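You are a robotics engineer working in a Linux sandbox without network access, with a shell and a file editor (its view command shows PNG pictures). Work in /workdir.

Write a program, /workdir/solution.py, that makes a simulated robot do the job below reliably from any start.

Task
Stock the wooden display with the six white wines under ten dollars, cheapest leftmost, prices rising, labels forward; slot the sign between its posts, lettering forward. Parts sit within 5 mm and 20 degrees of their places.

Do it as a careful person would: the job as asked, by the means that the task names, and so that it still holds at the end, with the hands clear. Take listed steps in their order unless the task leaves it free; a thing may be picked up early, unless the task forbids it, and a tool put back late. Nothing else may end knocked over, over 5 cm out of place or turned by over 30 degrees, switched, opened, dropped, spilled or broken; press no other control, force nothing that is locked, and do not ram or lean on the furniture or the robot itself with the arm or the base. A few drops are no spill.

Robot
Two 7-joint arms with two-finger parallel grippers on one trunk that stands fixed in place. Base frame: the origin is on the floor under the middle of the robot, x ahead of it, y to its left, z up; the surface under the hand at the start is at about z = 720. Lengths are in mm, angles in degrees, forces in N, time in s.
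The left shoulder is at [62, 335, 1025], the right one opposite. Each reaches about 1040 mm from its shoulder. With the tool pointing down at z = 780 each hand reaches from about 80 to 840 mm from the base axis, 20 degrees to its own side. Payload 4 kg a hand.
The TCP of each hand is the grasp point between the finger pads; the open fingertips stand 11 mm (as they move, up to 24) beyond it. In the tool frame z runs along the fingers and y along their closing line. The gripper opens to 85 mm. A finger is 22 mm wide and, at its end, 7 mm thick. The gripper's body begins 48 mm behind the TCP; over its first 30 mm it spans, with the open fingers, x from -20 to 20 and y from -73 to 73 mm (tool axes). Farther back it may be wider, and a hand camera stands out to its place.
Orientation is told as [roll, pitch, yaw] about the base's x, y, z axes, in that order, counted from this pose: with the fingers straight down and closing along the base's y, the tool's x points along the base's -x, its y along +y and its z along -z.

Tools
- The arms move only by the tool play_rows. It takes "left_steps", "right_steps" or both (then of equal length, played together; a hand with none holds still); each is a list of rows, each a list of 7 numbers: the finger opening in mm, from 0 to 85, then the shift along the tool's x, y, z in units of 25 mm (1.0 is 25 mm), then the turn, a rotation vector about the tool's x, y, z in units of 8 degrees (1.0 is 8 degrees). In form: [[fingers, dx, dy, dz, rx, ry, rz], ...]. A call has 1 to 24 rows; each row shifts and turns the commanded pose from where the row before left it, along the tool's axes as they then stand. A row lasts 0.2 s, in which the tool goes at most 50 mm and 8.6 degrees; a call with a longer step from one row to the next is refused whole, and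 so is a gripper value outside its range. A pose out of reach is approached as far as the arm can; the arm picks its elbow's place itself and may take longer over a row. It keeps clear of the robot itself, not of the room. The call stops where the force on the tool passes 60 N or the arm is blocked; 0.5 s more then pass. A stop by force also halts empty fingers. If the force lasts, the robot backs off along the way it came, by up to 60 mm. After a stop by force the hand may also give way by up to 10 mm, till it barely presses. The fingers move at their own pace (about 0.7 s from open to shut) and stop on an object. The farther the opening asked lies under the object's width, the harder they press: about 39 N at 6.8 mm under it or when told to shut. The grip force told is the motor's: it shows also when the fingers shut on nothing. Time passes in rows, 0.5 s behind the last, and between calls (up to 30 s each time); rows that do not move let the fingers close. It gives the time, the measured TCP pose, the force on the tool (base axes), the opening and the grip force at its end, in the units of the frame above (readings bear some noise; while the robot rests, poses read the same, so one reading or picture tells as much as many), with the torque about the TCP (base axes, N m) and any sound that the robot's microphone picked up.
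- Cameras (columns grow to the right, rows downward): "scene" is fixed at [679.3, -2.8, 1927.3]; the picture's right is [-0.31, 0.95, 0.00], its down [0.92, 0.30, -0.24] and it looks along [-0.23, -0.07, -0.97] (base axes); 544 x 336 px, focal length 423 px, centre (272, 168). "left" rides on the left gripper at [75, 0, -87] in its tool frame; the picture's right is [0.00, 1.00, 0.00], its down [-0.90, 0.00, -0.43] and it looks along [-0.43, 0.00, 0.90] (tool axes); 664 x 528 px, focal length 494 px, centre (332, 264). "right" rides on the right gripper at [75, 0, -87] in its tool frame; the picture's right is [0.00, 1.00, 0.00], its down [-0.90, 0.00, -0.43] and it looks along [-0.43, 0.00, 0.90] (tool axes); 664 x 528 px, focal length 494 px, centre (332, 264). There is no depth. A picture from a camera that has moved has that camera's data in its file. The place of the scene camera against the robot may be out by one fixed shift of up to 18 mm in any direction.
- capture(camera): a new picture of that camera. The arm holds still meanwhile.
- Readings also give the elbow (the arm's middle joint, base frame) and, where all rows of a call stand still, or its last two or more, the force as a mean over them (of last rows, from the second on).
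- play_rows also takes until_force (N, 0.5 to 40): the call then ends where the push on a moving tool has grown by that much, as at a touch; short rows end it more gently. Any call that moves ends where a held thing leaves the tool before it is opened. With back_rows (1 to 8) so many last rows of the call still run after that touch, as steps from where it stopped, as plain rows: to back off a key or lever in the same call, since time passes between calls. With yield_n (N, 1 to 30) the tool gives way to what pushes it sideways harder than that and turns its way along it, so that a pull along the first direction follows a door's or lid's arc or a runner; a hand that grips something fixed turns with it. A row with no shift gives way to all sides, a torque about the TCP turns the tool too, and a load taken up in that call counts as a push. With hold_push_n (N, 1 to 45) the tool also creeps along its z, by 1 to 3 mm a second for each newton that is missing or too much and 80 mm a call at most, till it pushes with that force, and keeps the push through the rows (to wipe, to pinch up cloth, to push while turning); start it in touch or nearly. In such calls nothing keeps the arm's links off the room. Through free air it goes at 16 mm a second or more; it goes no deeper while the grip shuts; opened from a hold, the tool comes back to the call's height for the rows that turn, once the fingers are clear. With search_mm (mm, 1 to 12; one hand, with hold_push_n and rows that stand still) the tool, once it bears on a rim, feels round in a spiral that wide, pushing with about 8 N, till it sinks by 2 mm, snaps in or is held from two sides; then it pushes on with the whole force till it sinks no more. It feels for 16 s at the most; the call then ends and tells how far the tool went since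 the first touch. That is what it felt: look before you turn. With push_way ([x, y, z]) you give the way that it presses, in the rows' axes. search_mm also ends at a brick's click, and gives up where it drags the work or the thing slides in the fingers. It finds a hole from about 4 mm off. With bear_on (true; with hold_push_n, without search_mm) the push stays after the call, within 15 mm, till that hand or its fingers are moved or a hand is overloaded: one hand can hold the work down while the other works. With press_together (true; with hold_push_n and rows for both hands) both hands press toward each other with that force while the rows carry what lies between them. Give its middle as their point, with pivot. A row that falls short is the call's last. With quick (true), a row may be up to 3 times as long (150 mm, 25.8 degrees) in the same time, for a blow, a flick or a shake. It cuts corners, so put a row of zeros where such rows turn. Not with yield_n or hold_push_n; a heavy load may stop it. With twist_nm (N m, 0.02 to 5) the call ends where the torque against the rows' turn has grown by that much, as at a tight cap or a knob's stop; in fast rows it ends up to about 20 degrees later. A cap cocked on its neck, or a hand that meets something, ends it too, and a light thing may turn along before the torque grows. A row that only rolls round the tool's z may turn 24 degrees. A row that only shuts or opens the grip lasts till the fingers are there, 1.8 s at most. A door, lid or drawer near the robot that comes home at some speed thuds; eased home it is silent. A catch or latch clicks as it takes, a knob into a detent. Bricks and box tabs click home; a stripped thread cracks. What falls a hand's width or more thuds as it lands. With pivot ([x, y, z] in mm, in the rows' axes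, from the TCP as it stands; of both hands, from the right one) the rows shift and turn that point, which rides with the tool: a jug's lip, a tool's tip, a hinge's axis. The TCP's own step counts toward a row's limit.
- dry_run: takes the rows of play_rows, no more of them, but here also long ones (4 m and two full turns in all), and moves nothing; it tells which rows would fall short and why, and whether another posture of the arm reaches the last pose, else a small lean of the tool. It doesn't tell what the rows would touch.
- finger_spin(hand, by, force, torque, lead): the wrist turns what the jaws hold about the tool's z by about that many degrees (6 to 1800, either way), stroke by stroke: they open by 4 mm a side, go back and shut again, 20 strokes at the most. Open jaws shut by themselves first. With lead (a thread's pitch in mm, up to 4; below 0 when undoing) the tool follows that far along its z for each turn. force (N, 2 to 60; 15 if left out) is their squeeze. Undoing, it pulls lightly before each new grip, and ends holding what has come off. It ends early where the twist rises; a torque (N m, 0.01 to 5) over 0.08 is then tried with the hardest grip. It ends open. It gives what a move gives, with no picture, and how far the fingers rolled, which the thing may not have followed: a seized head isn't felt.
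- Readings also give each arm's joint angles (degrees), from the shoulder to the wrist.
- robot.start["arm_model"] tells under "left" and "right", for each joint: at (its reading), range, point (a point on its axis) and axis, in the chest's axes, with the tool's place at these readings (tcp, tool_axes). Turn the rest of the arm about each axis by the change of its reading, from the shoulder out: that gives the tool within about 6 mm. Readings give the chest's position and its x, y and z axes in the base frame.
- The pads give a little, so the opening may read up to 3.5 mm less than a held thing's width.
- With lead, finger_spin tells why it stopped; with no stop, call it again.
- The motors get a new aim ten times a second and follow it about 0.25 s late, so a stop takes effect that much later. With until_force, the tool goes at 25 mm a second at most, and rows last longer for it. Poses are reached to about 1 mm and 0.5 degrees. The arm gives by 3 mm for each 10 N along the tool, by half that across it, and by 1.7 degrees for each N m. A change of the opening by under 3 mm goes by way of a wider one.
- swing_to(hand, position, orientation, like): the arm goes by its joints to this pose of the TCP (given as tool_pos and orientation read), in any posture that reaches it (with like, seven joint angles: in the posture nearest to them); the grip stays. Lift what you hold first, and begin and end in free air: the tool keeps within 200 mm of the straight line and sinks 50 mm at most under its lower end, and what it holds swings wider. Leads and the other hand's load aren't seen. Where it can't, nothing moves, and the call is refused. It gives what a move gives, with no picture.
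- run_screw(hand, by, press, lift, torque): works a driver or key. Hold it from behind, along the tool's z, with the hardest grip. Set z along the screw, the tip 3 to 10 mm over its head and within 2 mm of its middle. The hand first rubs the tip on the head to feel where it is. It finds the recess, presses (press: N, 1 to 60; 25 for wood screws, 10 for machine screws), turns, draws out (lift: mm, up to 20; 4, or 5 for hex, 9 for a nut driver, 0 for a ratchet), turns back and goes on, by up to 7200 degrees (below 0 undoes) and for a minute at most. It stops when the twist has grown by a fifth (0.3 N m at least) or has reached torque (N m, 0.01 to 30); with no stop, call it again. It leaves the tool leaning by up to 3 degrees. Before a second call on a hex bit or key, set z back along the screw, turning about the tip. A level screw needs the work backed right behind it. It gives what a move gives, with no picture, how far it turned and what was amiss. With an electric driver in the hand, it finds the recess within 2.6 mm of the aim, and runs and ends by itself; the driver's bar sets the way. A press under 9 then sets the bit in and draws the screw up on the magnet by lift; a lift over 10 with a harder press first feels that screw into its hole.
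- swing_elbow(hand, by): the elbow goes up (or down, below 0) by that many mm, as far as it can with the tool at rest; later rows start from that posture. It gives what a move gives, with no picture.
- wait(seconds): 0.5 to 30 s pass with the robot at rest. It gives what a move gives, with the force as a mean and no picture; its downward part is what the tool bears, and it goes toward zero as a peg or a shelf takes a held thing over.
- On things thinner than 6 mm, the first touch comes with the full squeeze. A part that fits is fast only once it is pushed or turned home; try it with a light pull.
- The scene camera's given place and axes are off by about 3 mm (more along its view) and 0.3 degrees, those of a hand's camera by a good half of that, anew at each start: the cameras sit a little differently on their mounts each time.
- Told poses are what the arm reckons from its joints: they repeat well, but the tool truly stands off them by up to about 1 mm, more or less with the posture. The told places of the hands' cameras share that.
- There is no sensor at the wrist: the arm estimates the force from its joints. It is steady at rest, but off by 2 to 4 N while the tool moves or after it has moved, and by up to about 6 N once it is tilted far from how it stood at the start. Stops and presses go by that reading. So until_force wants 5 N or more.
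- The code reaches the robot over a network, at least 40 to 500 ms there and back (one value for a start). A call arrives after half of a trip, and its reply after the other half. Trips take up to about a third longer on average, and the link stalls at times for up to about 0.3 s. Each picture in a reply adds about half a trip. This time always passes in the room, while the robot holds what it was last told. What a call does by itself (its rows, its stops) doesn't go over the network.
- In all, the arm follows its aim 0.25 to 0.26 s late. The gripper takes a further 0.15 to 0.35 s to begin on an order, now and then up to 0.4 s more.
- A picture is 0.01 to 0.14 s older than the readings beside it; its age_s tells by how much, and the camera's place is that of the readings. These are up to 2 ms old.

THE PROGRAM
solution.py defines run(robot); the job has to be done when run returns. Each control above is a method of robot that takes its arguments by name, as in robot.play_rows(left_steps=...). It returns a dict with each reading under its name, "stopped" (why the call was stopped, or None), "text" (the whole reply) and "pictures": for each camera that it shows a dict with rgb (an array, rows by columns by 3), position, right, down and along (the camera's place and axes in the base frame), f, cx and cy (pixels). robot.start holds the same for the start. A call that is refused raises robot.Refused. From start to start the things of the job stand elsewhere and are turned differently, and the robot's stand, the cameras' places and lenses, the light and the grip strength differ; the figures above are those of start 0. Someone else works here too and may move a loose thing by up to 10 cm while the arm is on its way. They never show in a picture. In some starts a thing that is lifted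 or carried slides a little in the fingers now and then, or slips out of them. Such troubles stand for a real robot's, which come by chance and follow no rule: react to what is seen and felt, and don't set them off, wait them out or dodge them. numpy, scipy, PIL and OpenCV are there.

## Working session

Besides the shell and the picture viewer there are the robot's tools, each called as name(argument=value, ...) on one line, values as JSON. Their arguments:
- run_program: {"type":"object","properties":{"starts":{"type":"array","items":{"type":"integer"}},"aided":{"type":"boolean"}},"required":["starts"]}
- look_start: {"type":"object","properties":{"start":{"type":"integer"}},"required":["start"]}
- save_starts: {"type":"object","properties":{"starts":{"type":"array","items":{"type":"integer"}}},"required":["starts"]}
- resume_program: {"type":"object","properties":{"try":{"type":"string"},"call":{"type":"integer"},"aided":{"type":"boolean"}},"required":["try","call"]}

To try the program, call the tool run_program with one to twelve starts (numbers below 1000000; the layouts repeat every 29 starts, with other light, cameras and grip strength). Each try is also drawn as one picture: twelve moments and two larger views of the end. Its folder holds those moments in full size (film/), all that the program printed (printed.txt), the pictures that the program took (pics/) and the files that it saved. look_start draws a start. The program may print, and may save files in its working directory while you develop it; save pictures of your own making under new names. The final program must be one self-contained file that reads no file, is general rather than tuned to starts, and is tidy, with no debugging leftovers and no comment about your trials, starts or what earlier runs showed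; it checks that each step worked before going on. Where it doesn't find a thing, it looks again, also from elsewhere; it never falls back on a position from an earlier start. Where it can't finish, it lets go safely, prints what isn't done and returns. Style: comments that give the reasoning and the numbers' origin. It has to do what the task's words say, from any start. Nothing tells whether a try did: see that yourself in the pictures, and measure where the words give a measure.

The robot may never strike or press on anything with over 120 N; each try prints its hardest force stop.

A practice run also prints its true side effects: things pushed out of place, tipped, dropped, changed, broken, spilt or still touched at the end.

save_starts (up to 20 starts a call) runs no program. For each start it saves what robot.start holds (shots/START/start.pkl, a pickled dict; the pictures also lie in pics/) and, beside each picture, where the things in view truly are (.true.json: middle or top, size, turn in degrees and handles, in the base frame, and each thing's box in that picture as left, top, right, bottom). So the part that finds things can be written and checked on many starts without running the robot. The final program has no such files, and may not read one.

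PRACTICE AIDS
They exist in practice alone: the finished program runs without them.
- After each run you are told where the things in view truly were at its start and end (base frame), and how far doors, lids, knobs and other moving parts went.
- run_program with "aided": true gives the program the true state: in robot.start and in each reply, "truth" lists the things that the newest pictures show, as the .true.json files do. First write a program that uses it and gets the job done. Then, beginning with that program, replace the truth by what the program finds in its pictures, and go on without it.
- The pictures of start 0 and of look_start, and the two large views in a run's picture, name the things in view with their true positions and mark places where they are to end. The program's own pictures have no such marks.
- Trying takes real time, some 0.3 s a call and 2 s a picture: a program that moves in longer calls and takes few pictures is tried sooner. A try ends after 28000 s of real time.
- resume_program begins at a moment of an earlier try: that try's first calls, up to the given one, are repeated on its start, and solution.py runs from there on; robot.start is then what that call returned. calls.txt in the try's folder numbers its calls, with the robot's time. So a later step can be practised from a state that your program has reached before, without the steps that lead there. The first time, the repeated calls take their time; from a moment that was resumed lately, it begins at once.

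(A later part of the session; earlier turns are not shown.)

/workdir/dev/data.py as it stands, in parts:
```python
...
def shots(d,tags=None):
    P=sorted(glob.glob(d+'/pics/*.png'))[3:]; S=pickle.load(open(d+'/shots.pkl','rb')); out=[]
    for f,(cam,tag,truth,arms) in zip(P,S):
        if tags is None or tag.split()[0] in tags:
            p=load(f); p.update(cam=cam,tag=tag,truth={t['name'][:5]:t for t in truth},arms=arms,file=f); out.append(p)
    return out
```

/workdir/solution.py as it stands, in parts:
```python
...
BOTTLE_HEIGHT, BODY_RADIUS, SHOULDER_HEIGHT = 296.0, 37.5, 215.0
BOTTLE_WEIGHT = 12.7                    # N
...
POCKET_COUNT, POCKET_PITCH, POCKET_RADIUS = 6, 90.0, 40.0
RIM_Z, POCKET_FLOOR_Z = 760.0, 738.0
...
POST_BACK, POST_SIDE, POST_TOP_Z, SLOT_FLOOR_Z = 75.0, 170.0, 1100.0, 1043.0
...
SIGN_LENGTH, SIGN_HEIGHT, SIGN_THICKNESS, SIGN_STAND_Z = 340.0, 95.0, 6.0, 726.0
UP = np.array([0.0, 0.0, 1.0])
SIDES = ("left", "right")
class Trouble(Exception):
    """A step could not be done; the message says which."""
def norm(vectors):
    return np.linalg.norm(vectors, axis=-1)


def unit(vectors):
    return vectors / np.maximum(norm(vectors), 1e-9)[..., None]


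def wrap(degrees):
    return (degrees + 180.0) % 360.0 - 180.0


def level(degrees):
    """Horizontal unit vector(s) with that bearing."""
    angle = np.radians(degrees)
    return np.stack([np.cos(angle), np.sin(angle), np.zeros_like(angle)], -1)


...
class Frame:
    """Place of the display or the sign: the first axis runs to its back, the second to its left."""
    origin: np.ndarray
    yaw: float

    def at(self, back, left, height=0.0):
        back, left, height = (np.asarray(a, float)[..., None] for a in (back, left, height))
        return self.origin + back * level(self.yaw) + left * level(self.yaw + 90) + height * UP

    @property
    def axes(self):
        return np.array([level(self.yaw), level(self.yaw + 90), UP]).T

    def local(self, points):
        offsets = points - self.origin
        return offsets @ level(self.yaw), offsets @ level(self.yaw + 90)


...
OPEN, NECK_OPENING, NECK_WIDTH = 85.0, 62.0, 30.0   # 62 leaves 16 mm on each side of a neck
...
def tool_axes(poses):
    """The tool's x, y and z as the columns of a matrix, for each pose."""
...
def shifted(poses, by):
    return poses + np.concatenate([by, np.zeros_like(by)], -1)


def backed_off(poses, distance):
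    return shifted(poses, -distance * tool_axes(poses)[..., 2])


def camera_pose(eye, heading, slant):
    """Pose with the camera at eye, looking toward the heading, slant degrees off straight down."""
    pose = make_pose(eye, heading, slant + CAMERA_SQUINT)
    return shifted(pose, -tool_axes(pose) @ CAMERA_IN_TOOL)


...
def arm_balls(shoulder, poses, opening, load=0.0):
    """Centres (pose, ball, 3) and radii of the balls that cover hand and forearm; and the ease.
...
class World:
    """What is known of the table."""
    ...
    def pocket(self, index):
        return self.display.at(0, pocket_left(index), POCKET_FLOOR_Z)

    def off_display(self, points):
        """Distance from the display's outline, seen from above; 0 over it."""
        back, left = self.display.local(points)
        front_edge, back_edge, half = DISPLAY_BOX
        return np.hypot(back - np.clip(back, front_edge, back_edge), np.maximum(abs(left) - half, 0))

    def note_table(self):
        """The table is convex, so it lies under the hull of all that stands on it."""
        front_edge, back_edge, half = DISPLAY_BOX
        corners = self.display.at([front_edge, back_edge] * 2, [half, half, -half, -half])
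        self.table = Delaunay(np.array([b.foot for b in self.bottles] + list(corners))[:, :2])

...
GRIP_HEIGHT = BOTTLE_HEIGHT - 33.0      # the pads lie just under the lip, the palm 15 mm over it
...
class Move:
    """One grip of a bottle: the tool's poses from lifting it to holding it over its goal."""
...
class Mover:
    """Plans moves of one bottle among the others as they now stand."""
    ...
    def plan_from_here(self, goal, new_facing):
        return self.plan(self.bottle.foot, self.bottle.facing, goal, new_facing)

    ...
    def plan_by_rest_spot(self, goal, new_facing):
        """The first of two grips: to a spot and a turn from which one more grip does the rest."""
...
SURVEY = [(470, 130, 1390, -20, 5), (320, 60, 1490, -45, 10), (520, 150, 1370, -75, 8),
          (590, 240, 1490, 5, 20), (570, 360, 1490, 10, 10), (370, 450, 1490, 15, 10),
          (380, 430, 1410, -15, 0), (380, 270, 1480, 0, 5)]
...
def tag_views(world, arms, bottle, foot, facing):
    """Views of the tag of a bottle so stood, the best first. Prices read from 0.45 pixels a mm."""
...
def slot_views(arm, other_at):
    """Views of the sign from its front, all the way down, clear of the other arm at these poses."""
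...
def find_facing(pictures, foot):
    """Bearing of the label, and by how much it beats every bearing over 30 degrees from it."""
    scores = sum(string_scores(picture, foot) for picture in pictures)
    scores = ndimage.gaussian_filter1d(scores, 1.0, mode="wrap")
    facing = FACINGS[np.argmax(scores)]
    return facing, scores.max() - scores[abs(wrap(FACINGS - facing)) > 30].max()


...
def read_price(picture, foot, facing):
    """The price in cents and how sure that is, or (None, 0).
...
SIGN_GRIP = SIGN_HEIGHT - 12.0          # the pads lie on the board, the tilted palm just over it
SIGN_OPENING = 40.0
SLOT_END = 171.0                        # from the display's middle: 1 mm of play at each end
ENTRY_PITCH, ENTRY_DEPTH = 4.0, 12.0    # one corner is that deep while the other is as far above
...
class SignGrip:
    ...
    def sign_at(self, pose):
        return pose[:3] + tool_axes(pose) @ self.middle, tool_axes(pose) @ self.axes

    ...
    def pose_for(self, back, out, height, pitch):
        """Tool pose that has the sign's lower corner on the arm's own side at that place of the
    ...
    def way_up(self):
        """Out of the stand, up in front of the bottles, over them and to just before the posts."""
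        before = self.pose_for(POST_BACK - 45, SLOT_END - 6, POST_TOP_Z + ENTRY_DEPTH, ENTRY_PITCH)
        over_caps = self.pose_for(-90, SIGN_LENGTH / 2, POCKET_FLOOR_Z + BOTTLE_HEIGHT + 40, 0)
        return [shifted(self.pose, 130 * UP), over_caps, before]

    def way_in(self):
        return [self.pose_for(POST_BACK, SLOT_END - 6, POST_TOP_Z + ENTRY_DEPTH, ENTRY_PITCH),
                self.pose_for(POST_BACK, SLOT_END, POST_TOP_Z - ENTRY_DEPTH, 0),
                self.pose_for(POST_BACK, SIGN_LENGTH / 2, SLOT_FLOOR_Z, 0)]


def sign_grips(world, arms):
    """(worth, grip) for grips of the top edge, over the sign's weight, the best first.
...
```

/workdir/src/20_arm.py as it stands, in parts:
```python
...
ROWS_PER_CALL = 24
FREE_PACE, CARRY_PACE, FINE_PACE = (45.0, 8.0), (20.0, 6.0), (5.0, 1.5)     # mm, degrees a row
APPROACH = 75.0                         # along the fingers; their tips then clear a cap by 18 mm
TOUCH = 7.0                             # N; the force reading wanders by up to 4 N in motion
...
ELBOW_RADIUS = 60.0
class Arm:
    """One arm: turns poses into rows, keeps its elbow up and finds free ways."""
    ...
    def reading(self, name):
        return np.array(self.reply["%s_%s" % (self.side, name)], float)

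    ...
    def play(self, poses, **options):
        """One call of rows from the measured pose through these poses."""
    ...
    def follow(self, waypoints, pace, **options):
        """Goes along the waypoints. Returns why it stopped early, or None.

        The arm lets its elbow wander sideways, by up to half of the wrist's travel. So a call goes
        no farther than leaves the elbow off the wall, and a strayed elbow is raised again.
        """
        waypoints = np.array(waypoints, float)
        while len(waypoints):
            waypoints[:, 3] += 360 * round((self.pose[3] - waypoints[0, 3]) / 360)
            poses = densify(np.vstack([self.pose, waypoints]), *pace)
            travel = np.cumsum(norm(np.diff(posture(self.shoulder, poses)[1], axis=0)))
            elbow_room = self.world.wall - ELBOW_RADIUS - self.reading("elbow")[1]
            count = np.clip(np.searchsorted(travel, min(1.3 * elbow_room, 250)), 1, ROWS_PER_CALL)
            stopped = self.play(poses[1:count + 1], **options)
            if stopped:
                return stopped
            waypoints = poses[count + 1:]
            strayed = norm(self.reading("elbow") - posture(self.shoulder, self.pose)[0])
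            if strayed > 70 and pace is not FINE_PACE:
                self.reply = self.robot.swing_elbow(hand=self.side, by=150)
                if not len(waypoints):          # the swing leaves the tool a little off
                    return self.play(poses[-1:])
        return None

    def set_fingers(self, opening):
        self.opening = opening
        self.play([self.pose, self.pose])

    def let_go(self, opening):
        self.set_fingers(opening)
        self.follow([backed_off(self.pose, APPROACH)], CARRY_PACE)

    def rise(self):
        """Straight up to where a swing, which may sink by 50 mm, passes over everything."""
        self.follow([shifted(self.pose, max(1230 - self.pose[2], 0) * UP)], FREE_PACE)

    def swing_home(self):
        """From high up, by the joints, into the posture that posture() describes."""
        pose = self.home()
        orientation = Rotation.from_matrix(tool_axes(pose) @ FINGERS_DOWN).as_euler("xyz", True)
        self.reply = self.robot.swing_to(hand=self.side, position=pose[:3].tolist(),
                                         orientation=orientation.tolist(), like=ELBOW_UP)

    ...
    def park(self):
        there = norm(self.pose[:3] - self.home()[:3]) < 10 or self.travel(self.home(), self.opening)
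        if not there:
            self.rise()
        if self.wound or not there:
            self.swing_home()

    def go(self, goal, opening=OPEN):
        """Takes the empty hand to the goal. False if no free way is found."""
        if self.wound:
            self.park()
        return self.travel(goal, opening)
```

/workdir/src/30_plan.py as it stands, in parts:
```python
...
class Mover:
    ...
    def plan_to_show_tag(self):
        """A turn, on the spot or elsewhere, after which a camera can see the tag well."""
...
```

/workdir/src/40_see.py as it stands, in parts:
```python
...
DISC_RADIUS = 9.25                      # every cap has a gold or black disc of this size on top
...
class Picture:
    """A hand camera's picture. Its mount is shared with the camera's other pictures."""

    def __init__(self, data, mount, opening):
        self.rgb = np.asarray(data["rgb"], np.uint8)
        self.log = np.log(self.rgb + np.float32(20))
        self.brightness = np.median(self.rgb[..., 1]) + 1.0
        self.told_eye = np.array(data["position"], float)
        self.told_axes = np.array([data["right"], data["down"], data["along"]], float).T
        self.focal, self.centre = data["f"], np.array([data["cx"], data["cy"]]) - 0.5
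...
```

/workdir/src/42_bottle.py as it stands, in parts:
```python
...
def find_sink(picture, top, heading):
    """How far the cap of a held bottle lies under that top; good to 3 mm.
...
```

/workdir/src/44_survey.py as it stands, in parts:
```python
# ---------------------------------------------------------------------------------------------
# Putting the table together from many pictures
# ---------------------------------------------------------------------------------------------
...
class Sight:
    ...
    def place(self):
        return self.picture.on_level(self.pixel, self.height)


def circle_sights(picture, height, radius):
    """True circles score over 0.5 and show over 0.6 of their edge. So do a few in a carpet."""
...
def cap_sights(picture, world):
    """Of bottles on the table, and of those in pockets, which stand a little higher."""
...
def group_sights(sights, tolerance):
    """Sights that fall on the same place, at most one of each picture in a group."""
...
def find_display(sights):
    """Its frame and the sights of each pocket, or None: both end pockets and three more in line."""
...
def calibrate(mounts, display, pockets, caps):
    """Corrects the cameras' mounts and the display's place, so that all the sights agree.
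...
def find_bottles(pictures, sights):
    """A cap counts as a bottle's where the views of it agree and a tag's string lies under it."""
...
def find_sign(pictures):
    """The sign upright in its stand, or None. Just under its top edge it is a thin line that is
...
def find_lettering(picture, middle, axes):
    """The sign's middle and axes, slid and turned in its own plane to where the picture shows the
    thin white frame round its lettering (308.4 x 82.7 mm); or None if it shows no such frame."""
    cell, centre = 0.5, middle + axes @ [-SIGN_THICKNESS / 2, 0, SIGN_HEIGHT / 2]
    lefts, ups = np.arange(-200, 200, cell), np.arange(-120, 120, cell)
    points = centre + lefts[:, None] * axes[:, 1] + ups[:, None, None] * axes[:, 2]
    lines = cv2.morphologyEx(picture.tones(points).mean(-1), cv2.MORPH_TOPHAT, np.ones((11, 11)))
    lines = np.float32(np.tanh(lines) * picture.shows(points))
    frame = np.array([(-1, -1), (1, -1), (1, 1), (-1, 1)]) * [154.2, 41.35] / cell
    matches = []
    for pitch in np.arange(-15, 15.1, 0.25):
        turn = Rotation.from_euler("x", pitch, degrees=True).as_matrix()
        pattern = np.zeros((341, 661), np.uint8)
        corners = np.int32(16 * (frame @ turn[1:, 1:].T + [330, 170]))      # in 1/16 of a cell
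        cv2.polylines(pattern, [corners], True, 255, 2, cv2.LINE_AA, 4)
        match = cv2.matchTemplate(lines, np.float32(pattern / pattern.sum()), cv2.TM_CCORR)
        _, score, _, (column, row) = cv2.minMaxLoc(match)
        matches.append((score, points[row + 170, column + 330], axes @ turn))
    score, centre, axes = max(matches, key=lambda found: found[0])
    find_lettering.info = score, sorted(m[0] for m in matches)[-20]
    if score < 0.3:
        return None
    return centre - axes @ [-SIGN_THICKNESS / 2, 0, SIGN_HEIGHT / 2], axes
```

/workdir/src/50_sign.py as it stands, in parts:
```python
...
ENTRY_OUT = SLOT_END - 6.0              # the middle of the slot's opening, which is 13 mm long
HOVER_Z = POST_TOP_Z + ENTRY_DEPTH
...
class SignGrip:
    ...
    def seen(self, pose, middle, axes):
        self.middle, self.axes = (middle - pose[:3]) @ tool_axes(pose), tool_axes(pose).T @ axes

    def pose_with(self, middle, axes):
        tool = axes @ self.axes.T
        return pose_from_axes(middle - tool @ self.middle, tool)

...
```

```bash
cd /workdir && sed -i '/find_lettering.info/d; s/np.arange(-15, 15.1, 0.25)/np.arange(-12, 12.1, 0.25)/; s/    if score < 0.3:/    if score < 0.25:                    # the frame scores about 0.6, other things under 0.15/' src/44_survey.py && cat > src/60_eyes.py <<'EOF'


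# ---------------------------------------------------------------------------------------------
# Looking
# ---------------------------------------------------------------------------------------------

@dataclass
class Overview:
    """A picture of the fixed camera, with the balls that cover the arms in it."""
    picture: Picture
    centres: np.ndarray
    radii: np.ndarray

    def shows(self, point):
        sight = unit(self.picture.eye - point)
        past_arms = (norm(np.cross(self.centres - point, sight)) - self.radii).min()
        return past_arms > 40 and self.picture.shows(point, 15)

    def patch(self, point):
        """The fine pattern round the point, which the arms' soft shadows hardly change."""
        span = np.linspace(-32, 32, 17)
        tones = self.picture.tones(point + span[:, None] * level(0.0) + span[:, None, None] * level(90.0))
        return unit((tones - cv2.GaussianBlur(tones, None, 4)).ravel())


class Eyes:
    """Finds the things, and notices when they are no longer where they were."""

    def __init__(self, robot, world, arms):
        self.robot, self.world, self.arms = robot, world, arms
        self.mounts = {camera: np.zeros(6) for camera in (*SIDES, "scene")}
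        self.calibrated = False
        self.overviews, self.moved_before = [], {}
        self.chance = np.random.default_rng(0)

    def picture(self, camera, opening):
        data = self.robot.capture(camera=camera)["pictures"][camera]
        return Picture(data, self.mounts[camera], opening)

    def take_overview(self):
        centres, radii = [], []
        for arm in self.arms:
            balls = arm_balls(arm.shoulder, arm.pose, OPEN)
            centres += [*balls[0], arm.reading("elbow"), (arm.reading("elbow") + arm.shoulder) / 2]
            radii += [*balls[1], ELBOW_RADIUS, 110]
        self.overviews.append(Overview(self.picture("scene", np.inf), np.array(centres), np.array(radii)))

    def note_own_move(self, bottle):
        self.moved_before[bottle] = len(self.overviews)

    def check_unmoved(self):
        """Compares each neck and each end of the sign with the last overview that showed it.

        A patch matches its earlier self by over 0.65, and one 20 mm or more away by under 0.45.
        """
        self.take_overview()
        *earlier, now = self.overviews
        marks = [(bottle, bottle.foot + 275 * UP, self.moved_before.get(bottle, 0))
                 for bottle in self.world.bottles]
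        marks += [("the sign", end, 0) for end in self.world.sign.at(0, [-160, 160], SIGN_HEIGHT)]
        for thing, point, since in marks:
            before = [overview for overview in earlier[since:] if overview.shows(point)]
            if before and now.shows(point) and now.patch(point) @ before[-1].patch(point) < 0.55:
                raise Trouble("%s seems to have been moved" % thing)

    def look_round(self, scatter):
        """Pictures from the SURVEY's views. The right arm begins: no wall is on its side."""
        pictures, pockets, found = [], [], None
        for arm in self.arms[::-1]:
            for x, outward, z, heading, slant in SURVEY:
                eye = [x, self.world.middle + arm.outward * outward, z]
                eye += self.chance.uniform(-scatter, scatter, 3)
                if arm.go(camera_pose(eye, arm.outward * heading, slant)):
                    pictures.append(self.picture(arm.side, OPEN))
                    if not self.calibrated:
                        pockets += circle_sights(pictures[-1], RIM_Z, POCKET_RADIUS)
                        found = find_display(pockets)
                        self.world.display = found and found[0]
            arm.park()
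        if self.world.display is None:
            raise Trouble("the display is not to be seen")
        caps = [sight for picture in pictures for sight in cap_sights(picture, self.world)]
        if not self.calibrated:
            clear = [group for group in group_sights(caps, 9)
                     if len(group) > 1 and np.mean([sight.score for sight in group]) > 0.75]
            calibrate([self.mounts[side] for side in SIDES], *found, clear)
            self.calibrated = True
        return pictures, caps

    def survey(self):
        """Finds everything anew. Every survey after the first looks from slightly other places."""
        world = self.world
        for arm in self.arms:
            arm.park()
        world.in_doubt, scatter = True, 25 if self.overviews else 0
        for _ in range(2):
            self.overviews, self.moved_before = [], {}
            self.take_overview()
            pictures, caps = self.look_round(scatter)
            bottles, sign, scatter = find_bottles(pictures, caps), find_sign(pictures), 25
            if len(bottles) >= max(len(world.bottles), POCKET_COUNT) and sign is not None:
                break
        if sign is None:
            raise Trouble("the sign is not to be seen upright in its stand")
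        for k, new in enumerate(bottles):
            for old in world.bottles:
                if norm(old.foot[:2] - new.foot[:2]) < 30:      # too near to be another bottle
                    old.foot, old.facing, bottles[k] = new.foot, new.facing, old
        world.bottles, world.sign, world.in_doubt = bottles, sign, False
        world.note_table()

    def look_closely(self, arm, bottle):
        """Corrects the bottle's place from just over it. Returns the shift and the turn."""
        picture = self.picture(arm.side, arm.opening)
        shifts = [sight.place - bottle.top for sight in circle_sights(picture, bottle.top[2], DISC_RADIUS)]
        shift = min(shifts, key=norm, default=None)
        if shift is None or norm(shift) > 25:
            raise Trouble("%s is not there" % bottle)
        bottle.foot = bottle.foot + shift
        facing, lead = find_facing([picture], bottle.foot)
        turn = wrap(facing - bottle.facing) if lead > 0.15 else 0.0
        bottle.facing += turn
        return norm(shift), abs(turn)

    def read_tag(self, bottle, views):
        """Tries up to four views, 60 mm or more apart, until the price is beyond doubt."""
        bottle.tag_tried, tried = True, []
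        for _, arm, pose in views:
            if len(tried) < 4 and all(norm(pose[:3] - other[:3]) > 60 for other in tried):
                tried.append(pose)
                arm.other.park()
                self.check_unmoved()
                if arm.go(pose):
                    price, sureness = read_price(self.picture(arm.side, OPEN), bottle.foot, bottle.facing)
                    if sureness > 0.3:  # right readings reach over 0.7, wrong ones under 0.1
                        bottle.price = price
                        return
EOF
cat > src/70_carry.py <<'EOF'


# ---------------------------------------------------------------------------------------------
# Handling a bottle
# ---------------------------------------------------------------------------------------------

class BottleHandler:
    """Carries out one Move. The bottle may slide down in the fingers, so its sink is tracked."""

    LEG = 10                            # waypoints, about 100 mm, between two looks at the hold

    def __init__(self, eyes, bottle, move):
        self.eyes, self.world, self.bottle, self.move = eyes, eyes.world, bottle, move
        self.arm = move.arm
        self.sink, self.reached = 0.0, 0
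        self.foot_in_tool = self.empty_force = None

    @property
    def foot(self):
        return self.arm.pose[:3] + tool_axes(self.arm.pose) @ self.foot_in_tool - self.sink * UP

    @property
    def gripped(self):
        return abs(self.arm.reading("finger_gap") - NECK_WIDTH) < 7

    @property
    def hanging(self):
        return self.empty_force[2] - self.arm.reading("ft_force")[2] > BOTTLE_WEIGHT / 2

    def come_over(self):
        """Brings the open hand to the bottle. False if the move has to be planned anew."""
        self.arm.other.park()
        self.eyes.check_unmoved()
        if not self.arm.go(backed_off(self.move.grip, APPROACH), NECK_OPENING):
            self.bottle.failed_grips.append((self.arm, self.move.grip))
            return False
        shift, turn = self.eyes.look_closely(self.arm, self.bottle)
        self.eyes.check_unmoved()
        return shift < 4 and turn < 8

    def take(self):
        arm = self.arm
        grip = np.r_[self.bottle.foot + GRIP_HEIGHT * UP, self.move.grip[3:]]
        if arm.follow([grip], CARRY_PACE, until_force=TOUCH):
            self.bottle.failed_grips.append((arm, grip))
            raise Trouble("the hand touched something on its way to %s" % self.bottle)
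        arm.set_fingers(0)
        if not self.gripped:
            raise Trouble("the fingers missed %s" % self.bottle)
        self.foot_in_tool = (self.bottle.foot - arm.pose[:3]) @ tool_axes(arm.pose)
        self.foot_in_tool[1] = 0        # the fingers have centred it
        self.empty_force = arm.reading("ft_force")

    def look_at_sink(self):
        pose = self.arm.pose
        top = pose[:3] + (BOTTLE_HEIGHT - GRIP_HEIGHT) * UP
        self.sink = max(find_sink(self.eyes.picture(self.arm.side, 40), top, pose[3]) + 1, 0)

    def hold_at(self, height):
        """Makes sure that the bottle hangs in the hand, with its foot at that height.

        One that has slipped down onto the table is safe there, and is left for a fresh grip.
        One that has landed on the display may stand on an edge, so it is lifted again.
        """
        if not self.hanging:
            self.arm.rest()
        if not self.gripped or (not self.hanging and self.world.off_display(self.foot) > BODY_RADIUS):
            raise Trouble("%s slipped in the fingers" % self.bottle)
        self.look_at_sink()
        if height - self.foot[2] > 4 or not self.hanging:
            self.arm.follow([shifted(self.arm.pose, max(height - self.foot[2], 8) * UP)], LIFT_PACE)
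        if not self.hanging:
            raise Trouble("%s doesn't come up" % self.bottle)

    def carry_to(self, last):
        """Along the planned way, forth or back, to that waypoint. A touch stops the arm, and so
        does the loss of the weight, before the hand can drag a slipped bottle over."""
        way, false_stops = self.move.carry, 0
        while True:
            self.hold_at(way[self.reached, 2] - GRIP_HEIGHT)
            if self.reached == last:
                return
            leg = np.arange(self.reached, last + np.sign(last - self.reached), np.sign(last - self.reached))
            leg = leg[:self.LEG + 1]
            before = self.arm.reading("ft_force")
            stopped = self.arm.follow(shifted(way[leg[1:]], self.sink * UP), CARRY_PACE, until_force=TOUCH)
            misses = norm(way[leg, :2] - self.arm.pose[:2]) + abs(wrap(way[leg, 3] - self.arm.pose[3]))
            self.reached = leg[np.argmin(misses)] if stopped else leg[-1]
            if stopped and self.hanging:
                self.arm.rest()
                false_stops += 1
                if false_stops > 8 or norm((self.arm.reading("ft_force") - before)[:2]) > TOUCH:
                    raise Trouble("%s met something on its way" % self.bottle)

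    def hops(self):
        """Places to try, the likeliest first: a pocket takes the bottle from up to 3 mm off, and
        a bottle that has slid may also have swung, which the pads allow only along the heading."""
        rows, columns = np.mgrid[-6:7, -6:7].reshape(2, -1)
        along, across = 4.0 * columns + 2.0 * (rows % 2), 3.5 * rows
        order = np.argsort(np.hypot(along / (2 + 0.6 * self.sink), across / 2), kind="stable")
        order = np.r_[order[:7], order[:25]]
        heading = self.arm.pose[3]
        return along[order, None] * level(heading) + across[order, None] * level(heading + 90)

    def lower(self, depth):
        self.arm.follow([shifted(self.arm.pose, -depth * UP)], FINE_PACE, until_force=TOUCH)

    def stand_at(self, goal):
        """Lowers the bottle till it touches. Over a pocket, a touch 22 mm too soon is its rim."""
        for hop in self.hops():
            self.arm.follow([shifted(self.arm.pose, (goal + hop - self.foot) * [1, 1, 0])], FINE_PACE)
            self.lower(self.foot[2] - goal[2] + 18)
            if self.foot[2] > goal[2] + 13:
                self.look_at_sink()
            if self.foot[2] < goal[2] + 13 and self.gripped:
                return
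            self.arm.follow([shifted(self.arm.pose, 8 * UP)], LIFT_PACE)
            self.hold_at(RIM_Z + 8)
        raise Trouble("%s doesn't go into its place" % self.bottle)

    def deliver(self):
        """Lifts, carries and stands the bottle; if that fails, stands it where it came from."""
        start = self.bottle.foot
        try:
            lift = self.move.carry[0, 2] - self.arm.pose[2]
            self.arm.follow([shifted(self.arm.pose, lift * UP)], LIFT_PACE)
            self.carry_to(len(self.move.carry) - 1)
            self.stand_at(self.move.goal)
            self.bottle.foot, self.bottle.facing = self.move.goal, self.move.facing
        except Trouble:
            try:
                if self.gripped and self.hanging:
                    self.carry_to(0)
                    self.stand_at(start)
            finally:
                if self.gripped and self.hanging:
                    self.lower(80)
                self.bottle.foot = np.r_[self.foot[:2], start[2]]
            raise

    def run(self):
        if not self.come_over():
            return
        try:
            self.take()
            self.deliver()
        finally:
            self.arm.let_go(NECK_OPENING)
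            self.eyes.note_own_move(self.bottle)
        self.bottle.tag_tried = False
        self.eyes.look_closely(self.arm, self.bottle)


# ---------------------------------------------------------------------------------------------
# Handling the sign
# ---------------------------------------------------------------------------------------------

class SignHandler:
    """One hand slots the sign, the other hand's camera watches.

    A touch at the sign's end turns it between the pads before the arm feels anything, so every
    step is judged by a picture.
    """

    def __init__(self, eyes, grip):
        self.eyes, self.world, self.grip = eyes, eyes.world, grip
        self.arm, self.watcher = grip.arm, grip.arm.other
        self.views = slot_views(self.watcher, grip.way_up()[-1:] + grip.way_in())

    @property
    def gripped(self):
        return abs(self.arm.reading("finger_gap") - SIGN_THICKNESS) < 3.5

    def next_view(self):
        """Takes the watching camera to the best of the views that are left."""
        while self.views:
            pose = self.views[0][2]
            self.views = [view for view in self.views if norm(view[2][:3] - pose[:3]) > 40]
            if self.watcher.go(pose):
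                return
        raise Trouble("no view of the sign's lettering is left")

    def watch(self, middle, axes):
        """The sign's middle and axes, near the expected ones; from up to three places."""
        for attempt in range(3):
            if attempt:
                self.next_view()
            found = find_lettering(self.eyes.picture(self.watcher.side, OPEN), middle, axes)
            if found is not None:
                return found
        raise Trouble("the sign's lettering is not to be seen from the front")

    def corner_heights(self):
        """Of the corner on the arm's side and of the other one. It also corrects the grip."""
        if not self.gripped:
            raise Trouble("the sign slipped out of the fingers")
        middle, axes = self.watch(*self.grip.sign_at(self.arm.pose))
        self.grip.seen(self.arm.pose, middle, axes)
        return middle[2] + np.array([1, -1]) * self.arm.outward * SIGN_LENGTH / 2 * axes[2, 1]

    def step(self, *place):
        self.arm.follow([self.grip.pose_for(*place)], FINE_PACE, until_force=TOUCH)
        return self.corner_heights()

    def try_slots(self, back, press):
        """Corner first, since a level sign has only 1 mm of play. With the near corner in its
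        slot and pressed to that slot's end, the far corner is sure to be over its own slot."""
        inside = POST_TOP_Z - ENTRY_DEPTH
        entered = POST_TOP_Z - ENTRY_DEPTH / 2
        self.arm.follow([self.grip.pose_for(back, ENTRY_OUT, HOVER_Z, ENTRY_PITCH)], FINE_PACE)
        self.corner_heights()
        if self.step(back, ENTRY_OUT, inside, ENTRY_PITCH)[0] > entered:
            return False
        self.step(back, SLOT_END + press, inside, ENTRY_PITCH)
        if self.step(back, SLOT_END + press, inside, 0).max() > entered:
            return False
        self.step(POST_BACK, SIGN_LENGTH / 2, POST_TOP_Z - 35, 0)
        for _ in range(3):              # the slots' sides may rub enough to stop the arm early
            if self.step(POST_BACK, SIGN_LENGTH / 2, SLOT_FLOOR_Z - 3, 0).max() < SLOT_FLOOR_Z + 5:
                return True
        return False

    def draw_out(self):
        lowest = self.corner_heights().min()
        self.arm.follow([shifted(self.arm.pose, max(HOVER_Z - lowest, 0) * UP)], FINE_PACE)
        self.corner_heights()

    def put_back(self, stand):
        self.arm.follow([shifted(self.arm.pose, max(POST_TOP_Z + 25 + SIGN_GRIP - self.arm.pose[2], 0) * UP)], FINE_PACE)
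        self.watcher.park()
        over_stand = self.grip.pose_with(stand.at(0, 0, 40), stand.axes)
        self.arm.follow(self.grip.way_up()[::-1] + [over_stand], CARRY_PACE)
        self.arm.follow([shifted(over_stand, -42 * UP)], FINE_PACE, until_force=TOUCH)

    def slot(self):
        if self.arm.follow(self.grip.way_up(), CARRY_PACE):
            raise Trouble("the sign didn't get to the posts")
        self.next_view()
        self.corner_heights()
        # The slots leave 2.5 mm on each side of the board, so these offsets cover 7 mm either way.
        for attempt, offset in enumerate((0, 2.5, -2.5, 0, 5, -5)):
            if self.try_slots(POST_BACK + offset, 1.5 + attempt / 2):
                return
            self.draw_out()
        raise Trouble("the sign doesn't go into its slots")

    def run(self):
        """False if the hand finds no way to this grip."""
        arm, world, stand = self.arm, self.world, self.world.sign
        self.watcher.park()
        if not self.views or not arm.go(backed_off(self.grip.pose, APPROACH), SIGN_OPENING):
            return False
        self.eyes.check_unmoved()
        try:
            if arm.follow([self.grip.pose], CARRY_PACE, until_force=TOUCH):
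                raise Trouble("the hand touched something on its way to the sign")
            arm.set_fingers(0)
            if not self.gripped:
                raise Trouble("the fingers missed the sign")
            try:
                self.slot()
            except Trouble:
                if self.gripped:
                    self.put_back(stand)
                raise
        finally:
            arm.let_go(SIGN_OPENING)
        world.sign = Frame(world.display.at(POST_BACK, 0, SLOT_FLOOR_Z), world.display.yaw)
        middle, axes = self.watch(world.sign.origin, world.sign.axes)
        if norm(middle - world.sign.origin) > 5 or abs(axes[2, 1]) > 0.03:
            raise Trouble("the sign doesn't sit home in its slots")
        return True
EOF
cat > src/80_job.py <<'EOF'


# ---------------------------------------------------------------------------------------------
# The job
# ---------------------------------------------------------------------------------------------

PRICE_LIMIT = 1000                      # cents
FACING_TOLERANCE = 12.0                 # the task allows 20 degrees, a reading may be 8 off


class Job:
    """Each step does the next thing that the table, as last seen, still needs."""

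    def __init__(self, robot):
        self.world = World()
        self.arms = [Arm(robot, side, self.world) for side in SIDES]
        self.arms[0].other, self.arms[1].other = self.arms[::-1]
        self.eyes = Eyes(robot, self.world, self.arms)
        self.needs_survey, self.unchecked_moves, self.done = True, False, False

    @property
    def unread(self):
        return [bottle for bottle in self.world.bottles if bottle.white and bottle.price is None]

    @property
    def wines(self):
        """Those that belong in the display, the cheapest first."""
        cheap = [bottle for bottle in self.world.bottles
                 if bottle.price is not None and bottle.price < PRICE_LIMIT]
        return sorted(cheap, key=lambda bottle: bottle.price)

    def goals(self):
        """Foot and facing for each bottle that isn't yet where it belongs."""
        wines, world = self.wines, self.world
        all_known = len(wines) == POCKET_COUNT
        goals = {bottle: bottle.found_at for bottle in world.bottles
                 if bottle.found_at and bottle not in wines and (all_known or bottle.price is not None)}
        if all_known:
            goals.update({bottle: (world.pocket(index), world.display.yaw + 180)
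                          for index, bottle in enumerate(wines)})
        return {bottle: (foot, facing) for bottle, (foot, facing) in goals.items()
                if norm(bottle.foot - foot) > 10 or abs(wrap(bottle.facing - facing)) > FACING_TOLERANCE}

    def read_tags(self):
        views = {bottle: tag_views(self.world, self.arms, bottle, bottle.foot, bottle.facing)
                 for bottle in self.unread if not bottle.tag_tried}
        by_arm_and_heading = {bottle: (found[0][1].side, found[0][2][3])
                              for bottle, found in views.items() if found}
        for bottle in sorted(by_arm_and_heading, key=by_arm_and_heading.get):
            self.eyes.read_tag(bottle, views[bottle])

    def movers(self, bottles):
        """Planners for these bottles: with the usual margins, then with the least that will do."""
        for margins in ((5.0, 0.0), (2.0, -2.0)):
            yield [Mover(self.world, self.arms, bottle, *margins) for bottle in bottles]

    def move_toward(self, goals):
        """The easiest direct move, else one by way of a rest spot. Bottles behind the display go
        first: their lanes lead through pockets, which are still empty then."""
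        def rank(option):
            bottle, move = option
            return move.cost - 600 * (self.world.display.local(bottle.foot)[0] > 60)

        for movers in self.movers(goals):
            options = [(mover.bottle, mover.plan_from_here(*goals[mover.bottle])) for mover in movers]
            options = [option for option in options if option[1] is not None]
            if options:
                return min(options, key=rank)
            for mover in movers:
                move = mover.plan_by_rest_spot(*goals[mover.bottle])
                if move is not None:
                    return mover.bottle, move
        raise Trouble("no grip is free for " + " or ".join(map(str, goals)))

    def move_to_show_tag(self):
        for movers in self.movers(self.unread):
            for mover in movers:
                move = mover.plan_to_show_tag()
                if move is not None:
                    bottle = mover.bottle
                    bottle.found_at = bottle.found_at or (bottle.foot, bottle.facing)
                    return bottle, move
        raise Trouble("%d of the %d wines are found" % (len(self.wines), POCKET_COUNT))

    def slot_sign(self):
        for grip in sign_grips(self.world, self.arms)[:20:4]:
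            if SignHandler(self.eyes, grip).run():
                return
        raise Trouble("no grip is free for the sign")

    def step(self):
        if self.needs_survey:
            self.eyes.survey()
            self.needs_survey = self.unchecked_moves = False
        self.read_tags()
        if len(self.wines) > POCKET_COUNT:
            self.world.bottles = []
            raise Trouble("more wines seem to fit than there are pockets")
        goals = self.goals()
        if goals or len(self.wines) < POCKET_COUNT:
            bottle, move = self.move_toward(goals) if goals else self.move_to_show_tag()
            self.unchecked_moves = True
            BottleHandler(self.eyes, bottle, move).run()
        elif self.unchecked_moves:      # once the sign is up, the bottles are hard to get at
            self.needs_survey = True
        else:
            self.slot_sign()
            self.done = True

    def report(self):
        if self.done:
            print("Done: from the left", ", ".join("$%.2f" % (b.price / 100) for b in self.wines))
            return
        print("Not done: the sign isn't slotted.")
        if len(self.wines) != POCKET_COUNT:
            print("Not done: %d of the %d wines are known." % (len(self.wines), POCKET_COUNT))
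        for bottle in self.goals():
            print("Not done: %s isn't in its place." % bottle)


def run(robot):
    job, troubles = Job(robot), 0
    for arm in job.arms:
        arm.rise()
    for arm in job.arms:
        arm.swing_home()
    for _ in range(40):                 # a job without troubles takes about ten steps
        try:
            job.step()
        except (Trouble, robot.Refused) as trouble:
            print("Trouble: %s." % trouble)
            job.needs_survey, troubles = True, troubles + 1
        if job.done or troubles > 8:
            break
    for arm in job.arms:
        arm.park()
    job.report()
EOF
python - <<'EOF'
def edit(path, *pairs):
    s=open(path).read()
    for a,b in pairs:
        assert s.count(a)==1,(path,a,s.count(a))
        s=s.replace(a,b)
    open(path,'w').write(s)
edit('/workdir/src/20_arm.py',
("FREE_PACE, CARRY_PACE, FINE_PACE = (45.0, 8.0), (20.0, 6.0), (5.0, 1.5)     # mm, degrees a row\n",
 "FREE_PACE, CARRY_PACE = (45.0, 8.0), (20.0, 6.0)    # mm and degrees a row\nLIFT_PACE, FINE_PACE = (10.0, 3.0), (5.0, 1.5)\n"),
("    def let_go(self","""    def rest(self):
        \"\"\"Lets a load that has shifted settle, for a steady reading of force and fingers.\"\"\"
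        self.reply = self.robot.wait(seconds=1.5)

    def let_go(self"""),
("if strayed > 70 and pace is not FINE_PACE:","if strayed > 70 and pace in (FREE_PACE, CARRY_PACE):"))
edit('/workdir/src/40_see.py',
('''"""A hand camera's picture. Its mount is shared with the camera's other pictures."""''','''"""A picture with its camera. The mount's correction is shared by all of a camera's pictures."""'''))
EOF
cat > dev/wrap.py <<'EOF'


# ------------------------------------------------------------------ development logging only
_run = run
def run(robot):
    import pickle, time, traceback, os
    np.set_printoptions(suppress=True, precision=1, linewidth=200)
    LOG = open('log.txt', 'w'); shots = []; S = {'T': {}, 'now': {}, 'n': 0, 't': 0, 'arms': None}
    def log(*a): print('[%d %.0f]' % (S['n'], S['t']), *a, file=LOG, flush=True)
    class Proxy:
        Refused = robot.Refused; start = robot.start
        def __getattr__(self, name):
            def call(**k):
                r = getattr(robot, name)(**k); S['n'] += 1; S['t'] = r.get('time_s', S['t'])
                if name == 'capture':
                    S['now'] = {t['name'][:5]: t for t in r.get('truth') or []}; S['T'].update(S['now'])
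                    shots.append((k['camera'], S.get('tag', ''), r.get('truth') or [], {a.side: (a.pose, a.opening) for a in S['arms']}))
                elif r.get('stopped') and S.get('tag') != 'stand_at': log('   stop', S.get('tag'), r['stopped'][:110])
                return r
            return call
    def axis(t): return np.array([*t['centre'][:2], t['foot_top_z'][0]]) - 6 * level(t['yaw'] - 90.)
    def vs(b, foot=None):
        foot = b.foot if foot is None else foot
        T = {n: t for n, t in S['T'].items() if n != 'chalk'}
        if not T: return ''
        n = min(T, key=lambda n: norm(axis(T[n]) - foot))
        return '%s%s err %s f%.0f tilt %s' % (n, '' if n in S['now'] else '?', foot - axis(T[n]), wrap(b.facing - T[n]['yaw'] + 90), T[n]['tilt'])
    def hook(cls, name, after=None, before=None):
        f = getattr(cls, name)
        def g(self, *a, **k):
            old = S.get('tag'); S['tag'] = name
            if before: before(self, *a)
            try: r = f(self, *a, **k)
            except Trouble as e:
                log('   raised in', name, e); raise
            finally: S['tag'] = old
            if after: after(self, r, *a)
            return r
        setattr(cls, name, g)
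    def surveyed(e, r):
        w = e.world; log('SURVEY display', w.display.origin[:2], '%.2f' % w.display.yaw, 'sign', w.sign.origin[:2], '%.2f' % w.sign.yaw, len(w.bottles))
        for b in w.bottles: log('    ', b, 'facing %.0f' % b.facing, b.white, vs(b))
        S['mounts'] = e.mounts
    hook(Eyes, 'survey', surveyed)
    hook(Eyes, 'check_unmoved')
    hook(Eyes, 'read_tag', lambda e, r, b, v: log('TAG', b, '%.2f' % v[0][0], vs(b)[:5]))
    hook(Eyes, 'look_closely', lambda e, r, a, b: log('   close', np.array(r), vs(b)))
    hook(BottleHandler, 'run', None, lambda h: log('MOVE', h.bottle, h.arm.side, h.move.grip.round(), '->', h.move.carry[-1].round(), 'cost %.0f' % h.move.cost, len(h.move.carry)))
    hook(BottleHandler, 'take', lambda h, r: log('   took', h.arm.reading('finger_gap'), h.empty_force))
    hook(BottleHandler, 'look_at_sink', lambda h, r: log('   sink', h.sink, 'at', h.reached, h.foot.round(), h.arm.reading('finger_gap'), h.arm.reading('ft_force') - h.empty_force, vs(h.bottle, h.foot)))
    hook(BottleHandler, 'stand_at', lambda h, r, g: log('   stood', h.foot - g))
    hook(SignHandler, 'run', None, lambda h: log('SIGN', h.arm.side, h.grip.pose, h.grip.lean, len(h.views)))
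    def signed(h, r):
        m, ax = h.grip.sign_at(h.arm.pose); d = h.world.display; c = m + np.outer([1, -1], ax[:, 1]) * 170 * h.arm.outward; t = S['now'].get('chalk', {})
        log('   corners', np.array(d.local(c)).T.ravel(), r, h.arm.reading('ft_force'), 'grip', h.grip.middle, m + 47.5 * ax[:, 2] - t.get('centre', 0), t.get('foot_top_z'))
    hook(SignHandler, 'corner_heights', signed)
    hook(SignHandler, 'try_slots', lambda h, r, *a: log('   tried', a, r))
    hook(SignHandler, 'watch', lambda h, r, m, a: log('   watch', r[0] - m))
    init = Job.__init__
    def job_init(self, robot): init(self, robot); S['arms'] = self.arms
    Job.__init__ = job_init
    t0 = time.process_time()
    try: _run(Proxy())
    finally:
        log('cpu %.0f' % (time.process_time() - t0)); pickle.dump(shots, open('shots.pkl', 'wb')); pickle.dump(S.get('mounts'), open('mounts.pkl', 'wb'))
EOF
cat > src/00_doc.py <<'EOF'
"""Stocks the wooden display with the six white wines under ten dollars and slots its sign."""
EOF
echo 'cat src/*.py > solution.py; [ "$1" = dev ] && cat dev/wrap.py >> solution.py; python -m py_compile solution.py && wc -l solution.py' > build.sh; sh build.sh dev
```

```text
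1924 solution.py
```

```bash
cd /workdir && wc -l src/*.py dev/wrap.py; python -m pyflakes solution.py 2>&1 | head
```

```text
    1 src/00_doc.py
  318 src/10_model.py
  173 src/20_arm.py
  227 src/30_plan.py
   84 src/35_views.py
  109 src/40_see.py
  136 src/42_bottle.py
  194 src/44_survey.py
   71 src/50_sign.py
  137 src/60_eyes.py
  272 src/70_carry.py
  137 src/80_job.py
   65 dev/wrap.py
 1924 total
python3.13: No module named pyflakes
```

run_program(starts=[2], aided=true)

```text
start 2: the program ran to its end; ended at 780 s after 394 calls; force stops 1, the hardest at 60 N; side effects: none; picture: runs/022_start2/film.png
truly, at the start (base frame, mm): pinot gris bottle middle [340.0, 472.0, 868.0], turned 132.0 degrees; riesling bottle middle [386.0, -151.0, 868.0], turned 159.0 degrees; chenin blanc bottle middle [526.0, -559.0, 868.0], turned 57.0 degrees; chardonnay bottle middle [377.0, 228.0, 868.0], turned -164.0 degrees; sauvignon blanc bottle middle [502.0, 298.0, 868.0], turned 140.0 degrees; viognier bottle middle [481.0, -388.0, 868.0], turned -87.0 degrees; chalkboard sign middle [315.0, -35.0, 773.0], turned -90.0 degrees; muscadet bottle middle [289.0, -283.0, 868.0], turned -114.0 degrees; merlot bottle middle [289.0, 343.0, 868.0], turned -76.0 degrees
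truly, at the end (base frame, mm): pinot gris bottle middle [517.0, 188.0, 886.0], turned -90.0 degrees; riesling bottle middle [517.0, 98.0, 886.0], turned -91.0 degrees; chenin blanc bottle middle [519.0, 9.0, 886.0], turned -89.0 degrees; chardonnay bottle middle [518.0, -82.0, 886.0], turned -88.0 degrees; sauvignon blanc bottle middle [519.0, -172.0, 886.0], turned -88.0 degrees; viognier bottle middle [521.0, -261.0, 886.0], turned -91.0 degrees; chalkboard sign middle [599.0, -34.0, 1092.0], turned -90.0 degrees; semillon bottle middle [480.0, 452.0, 868.0], turned -60.0 degrees; merlot bottle middle [289.0, 343.0, 868.0], turned -76.0 degrees
Trouble: the right arm didn't get through: stopped in row 4 (right hand): the force on the tool passed its limit at 60 N (the readings are from after the stop); the commanded pose is now the measured one.
Done: from the left $5.99, $6.99, $7.49, $8.49, $8.99, $9.79
```

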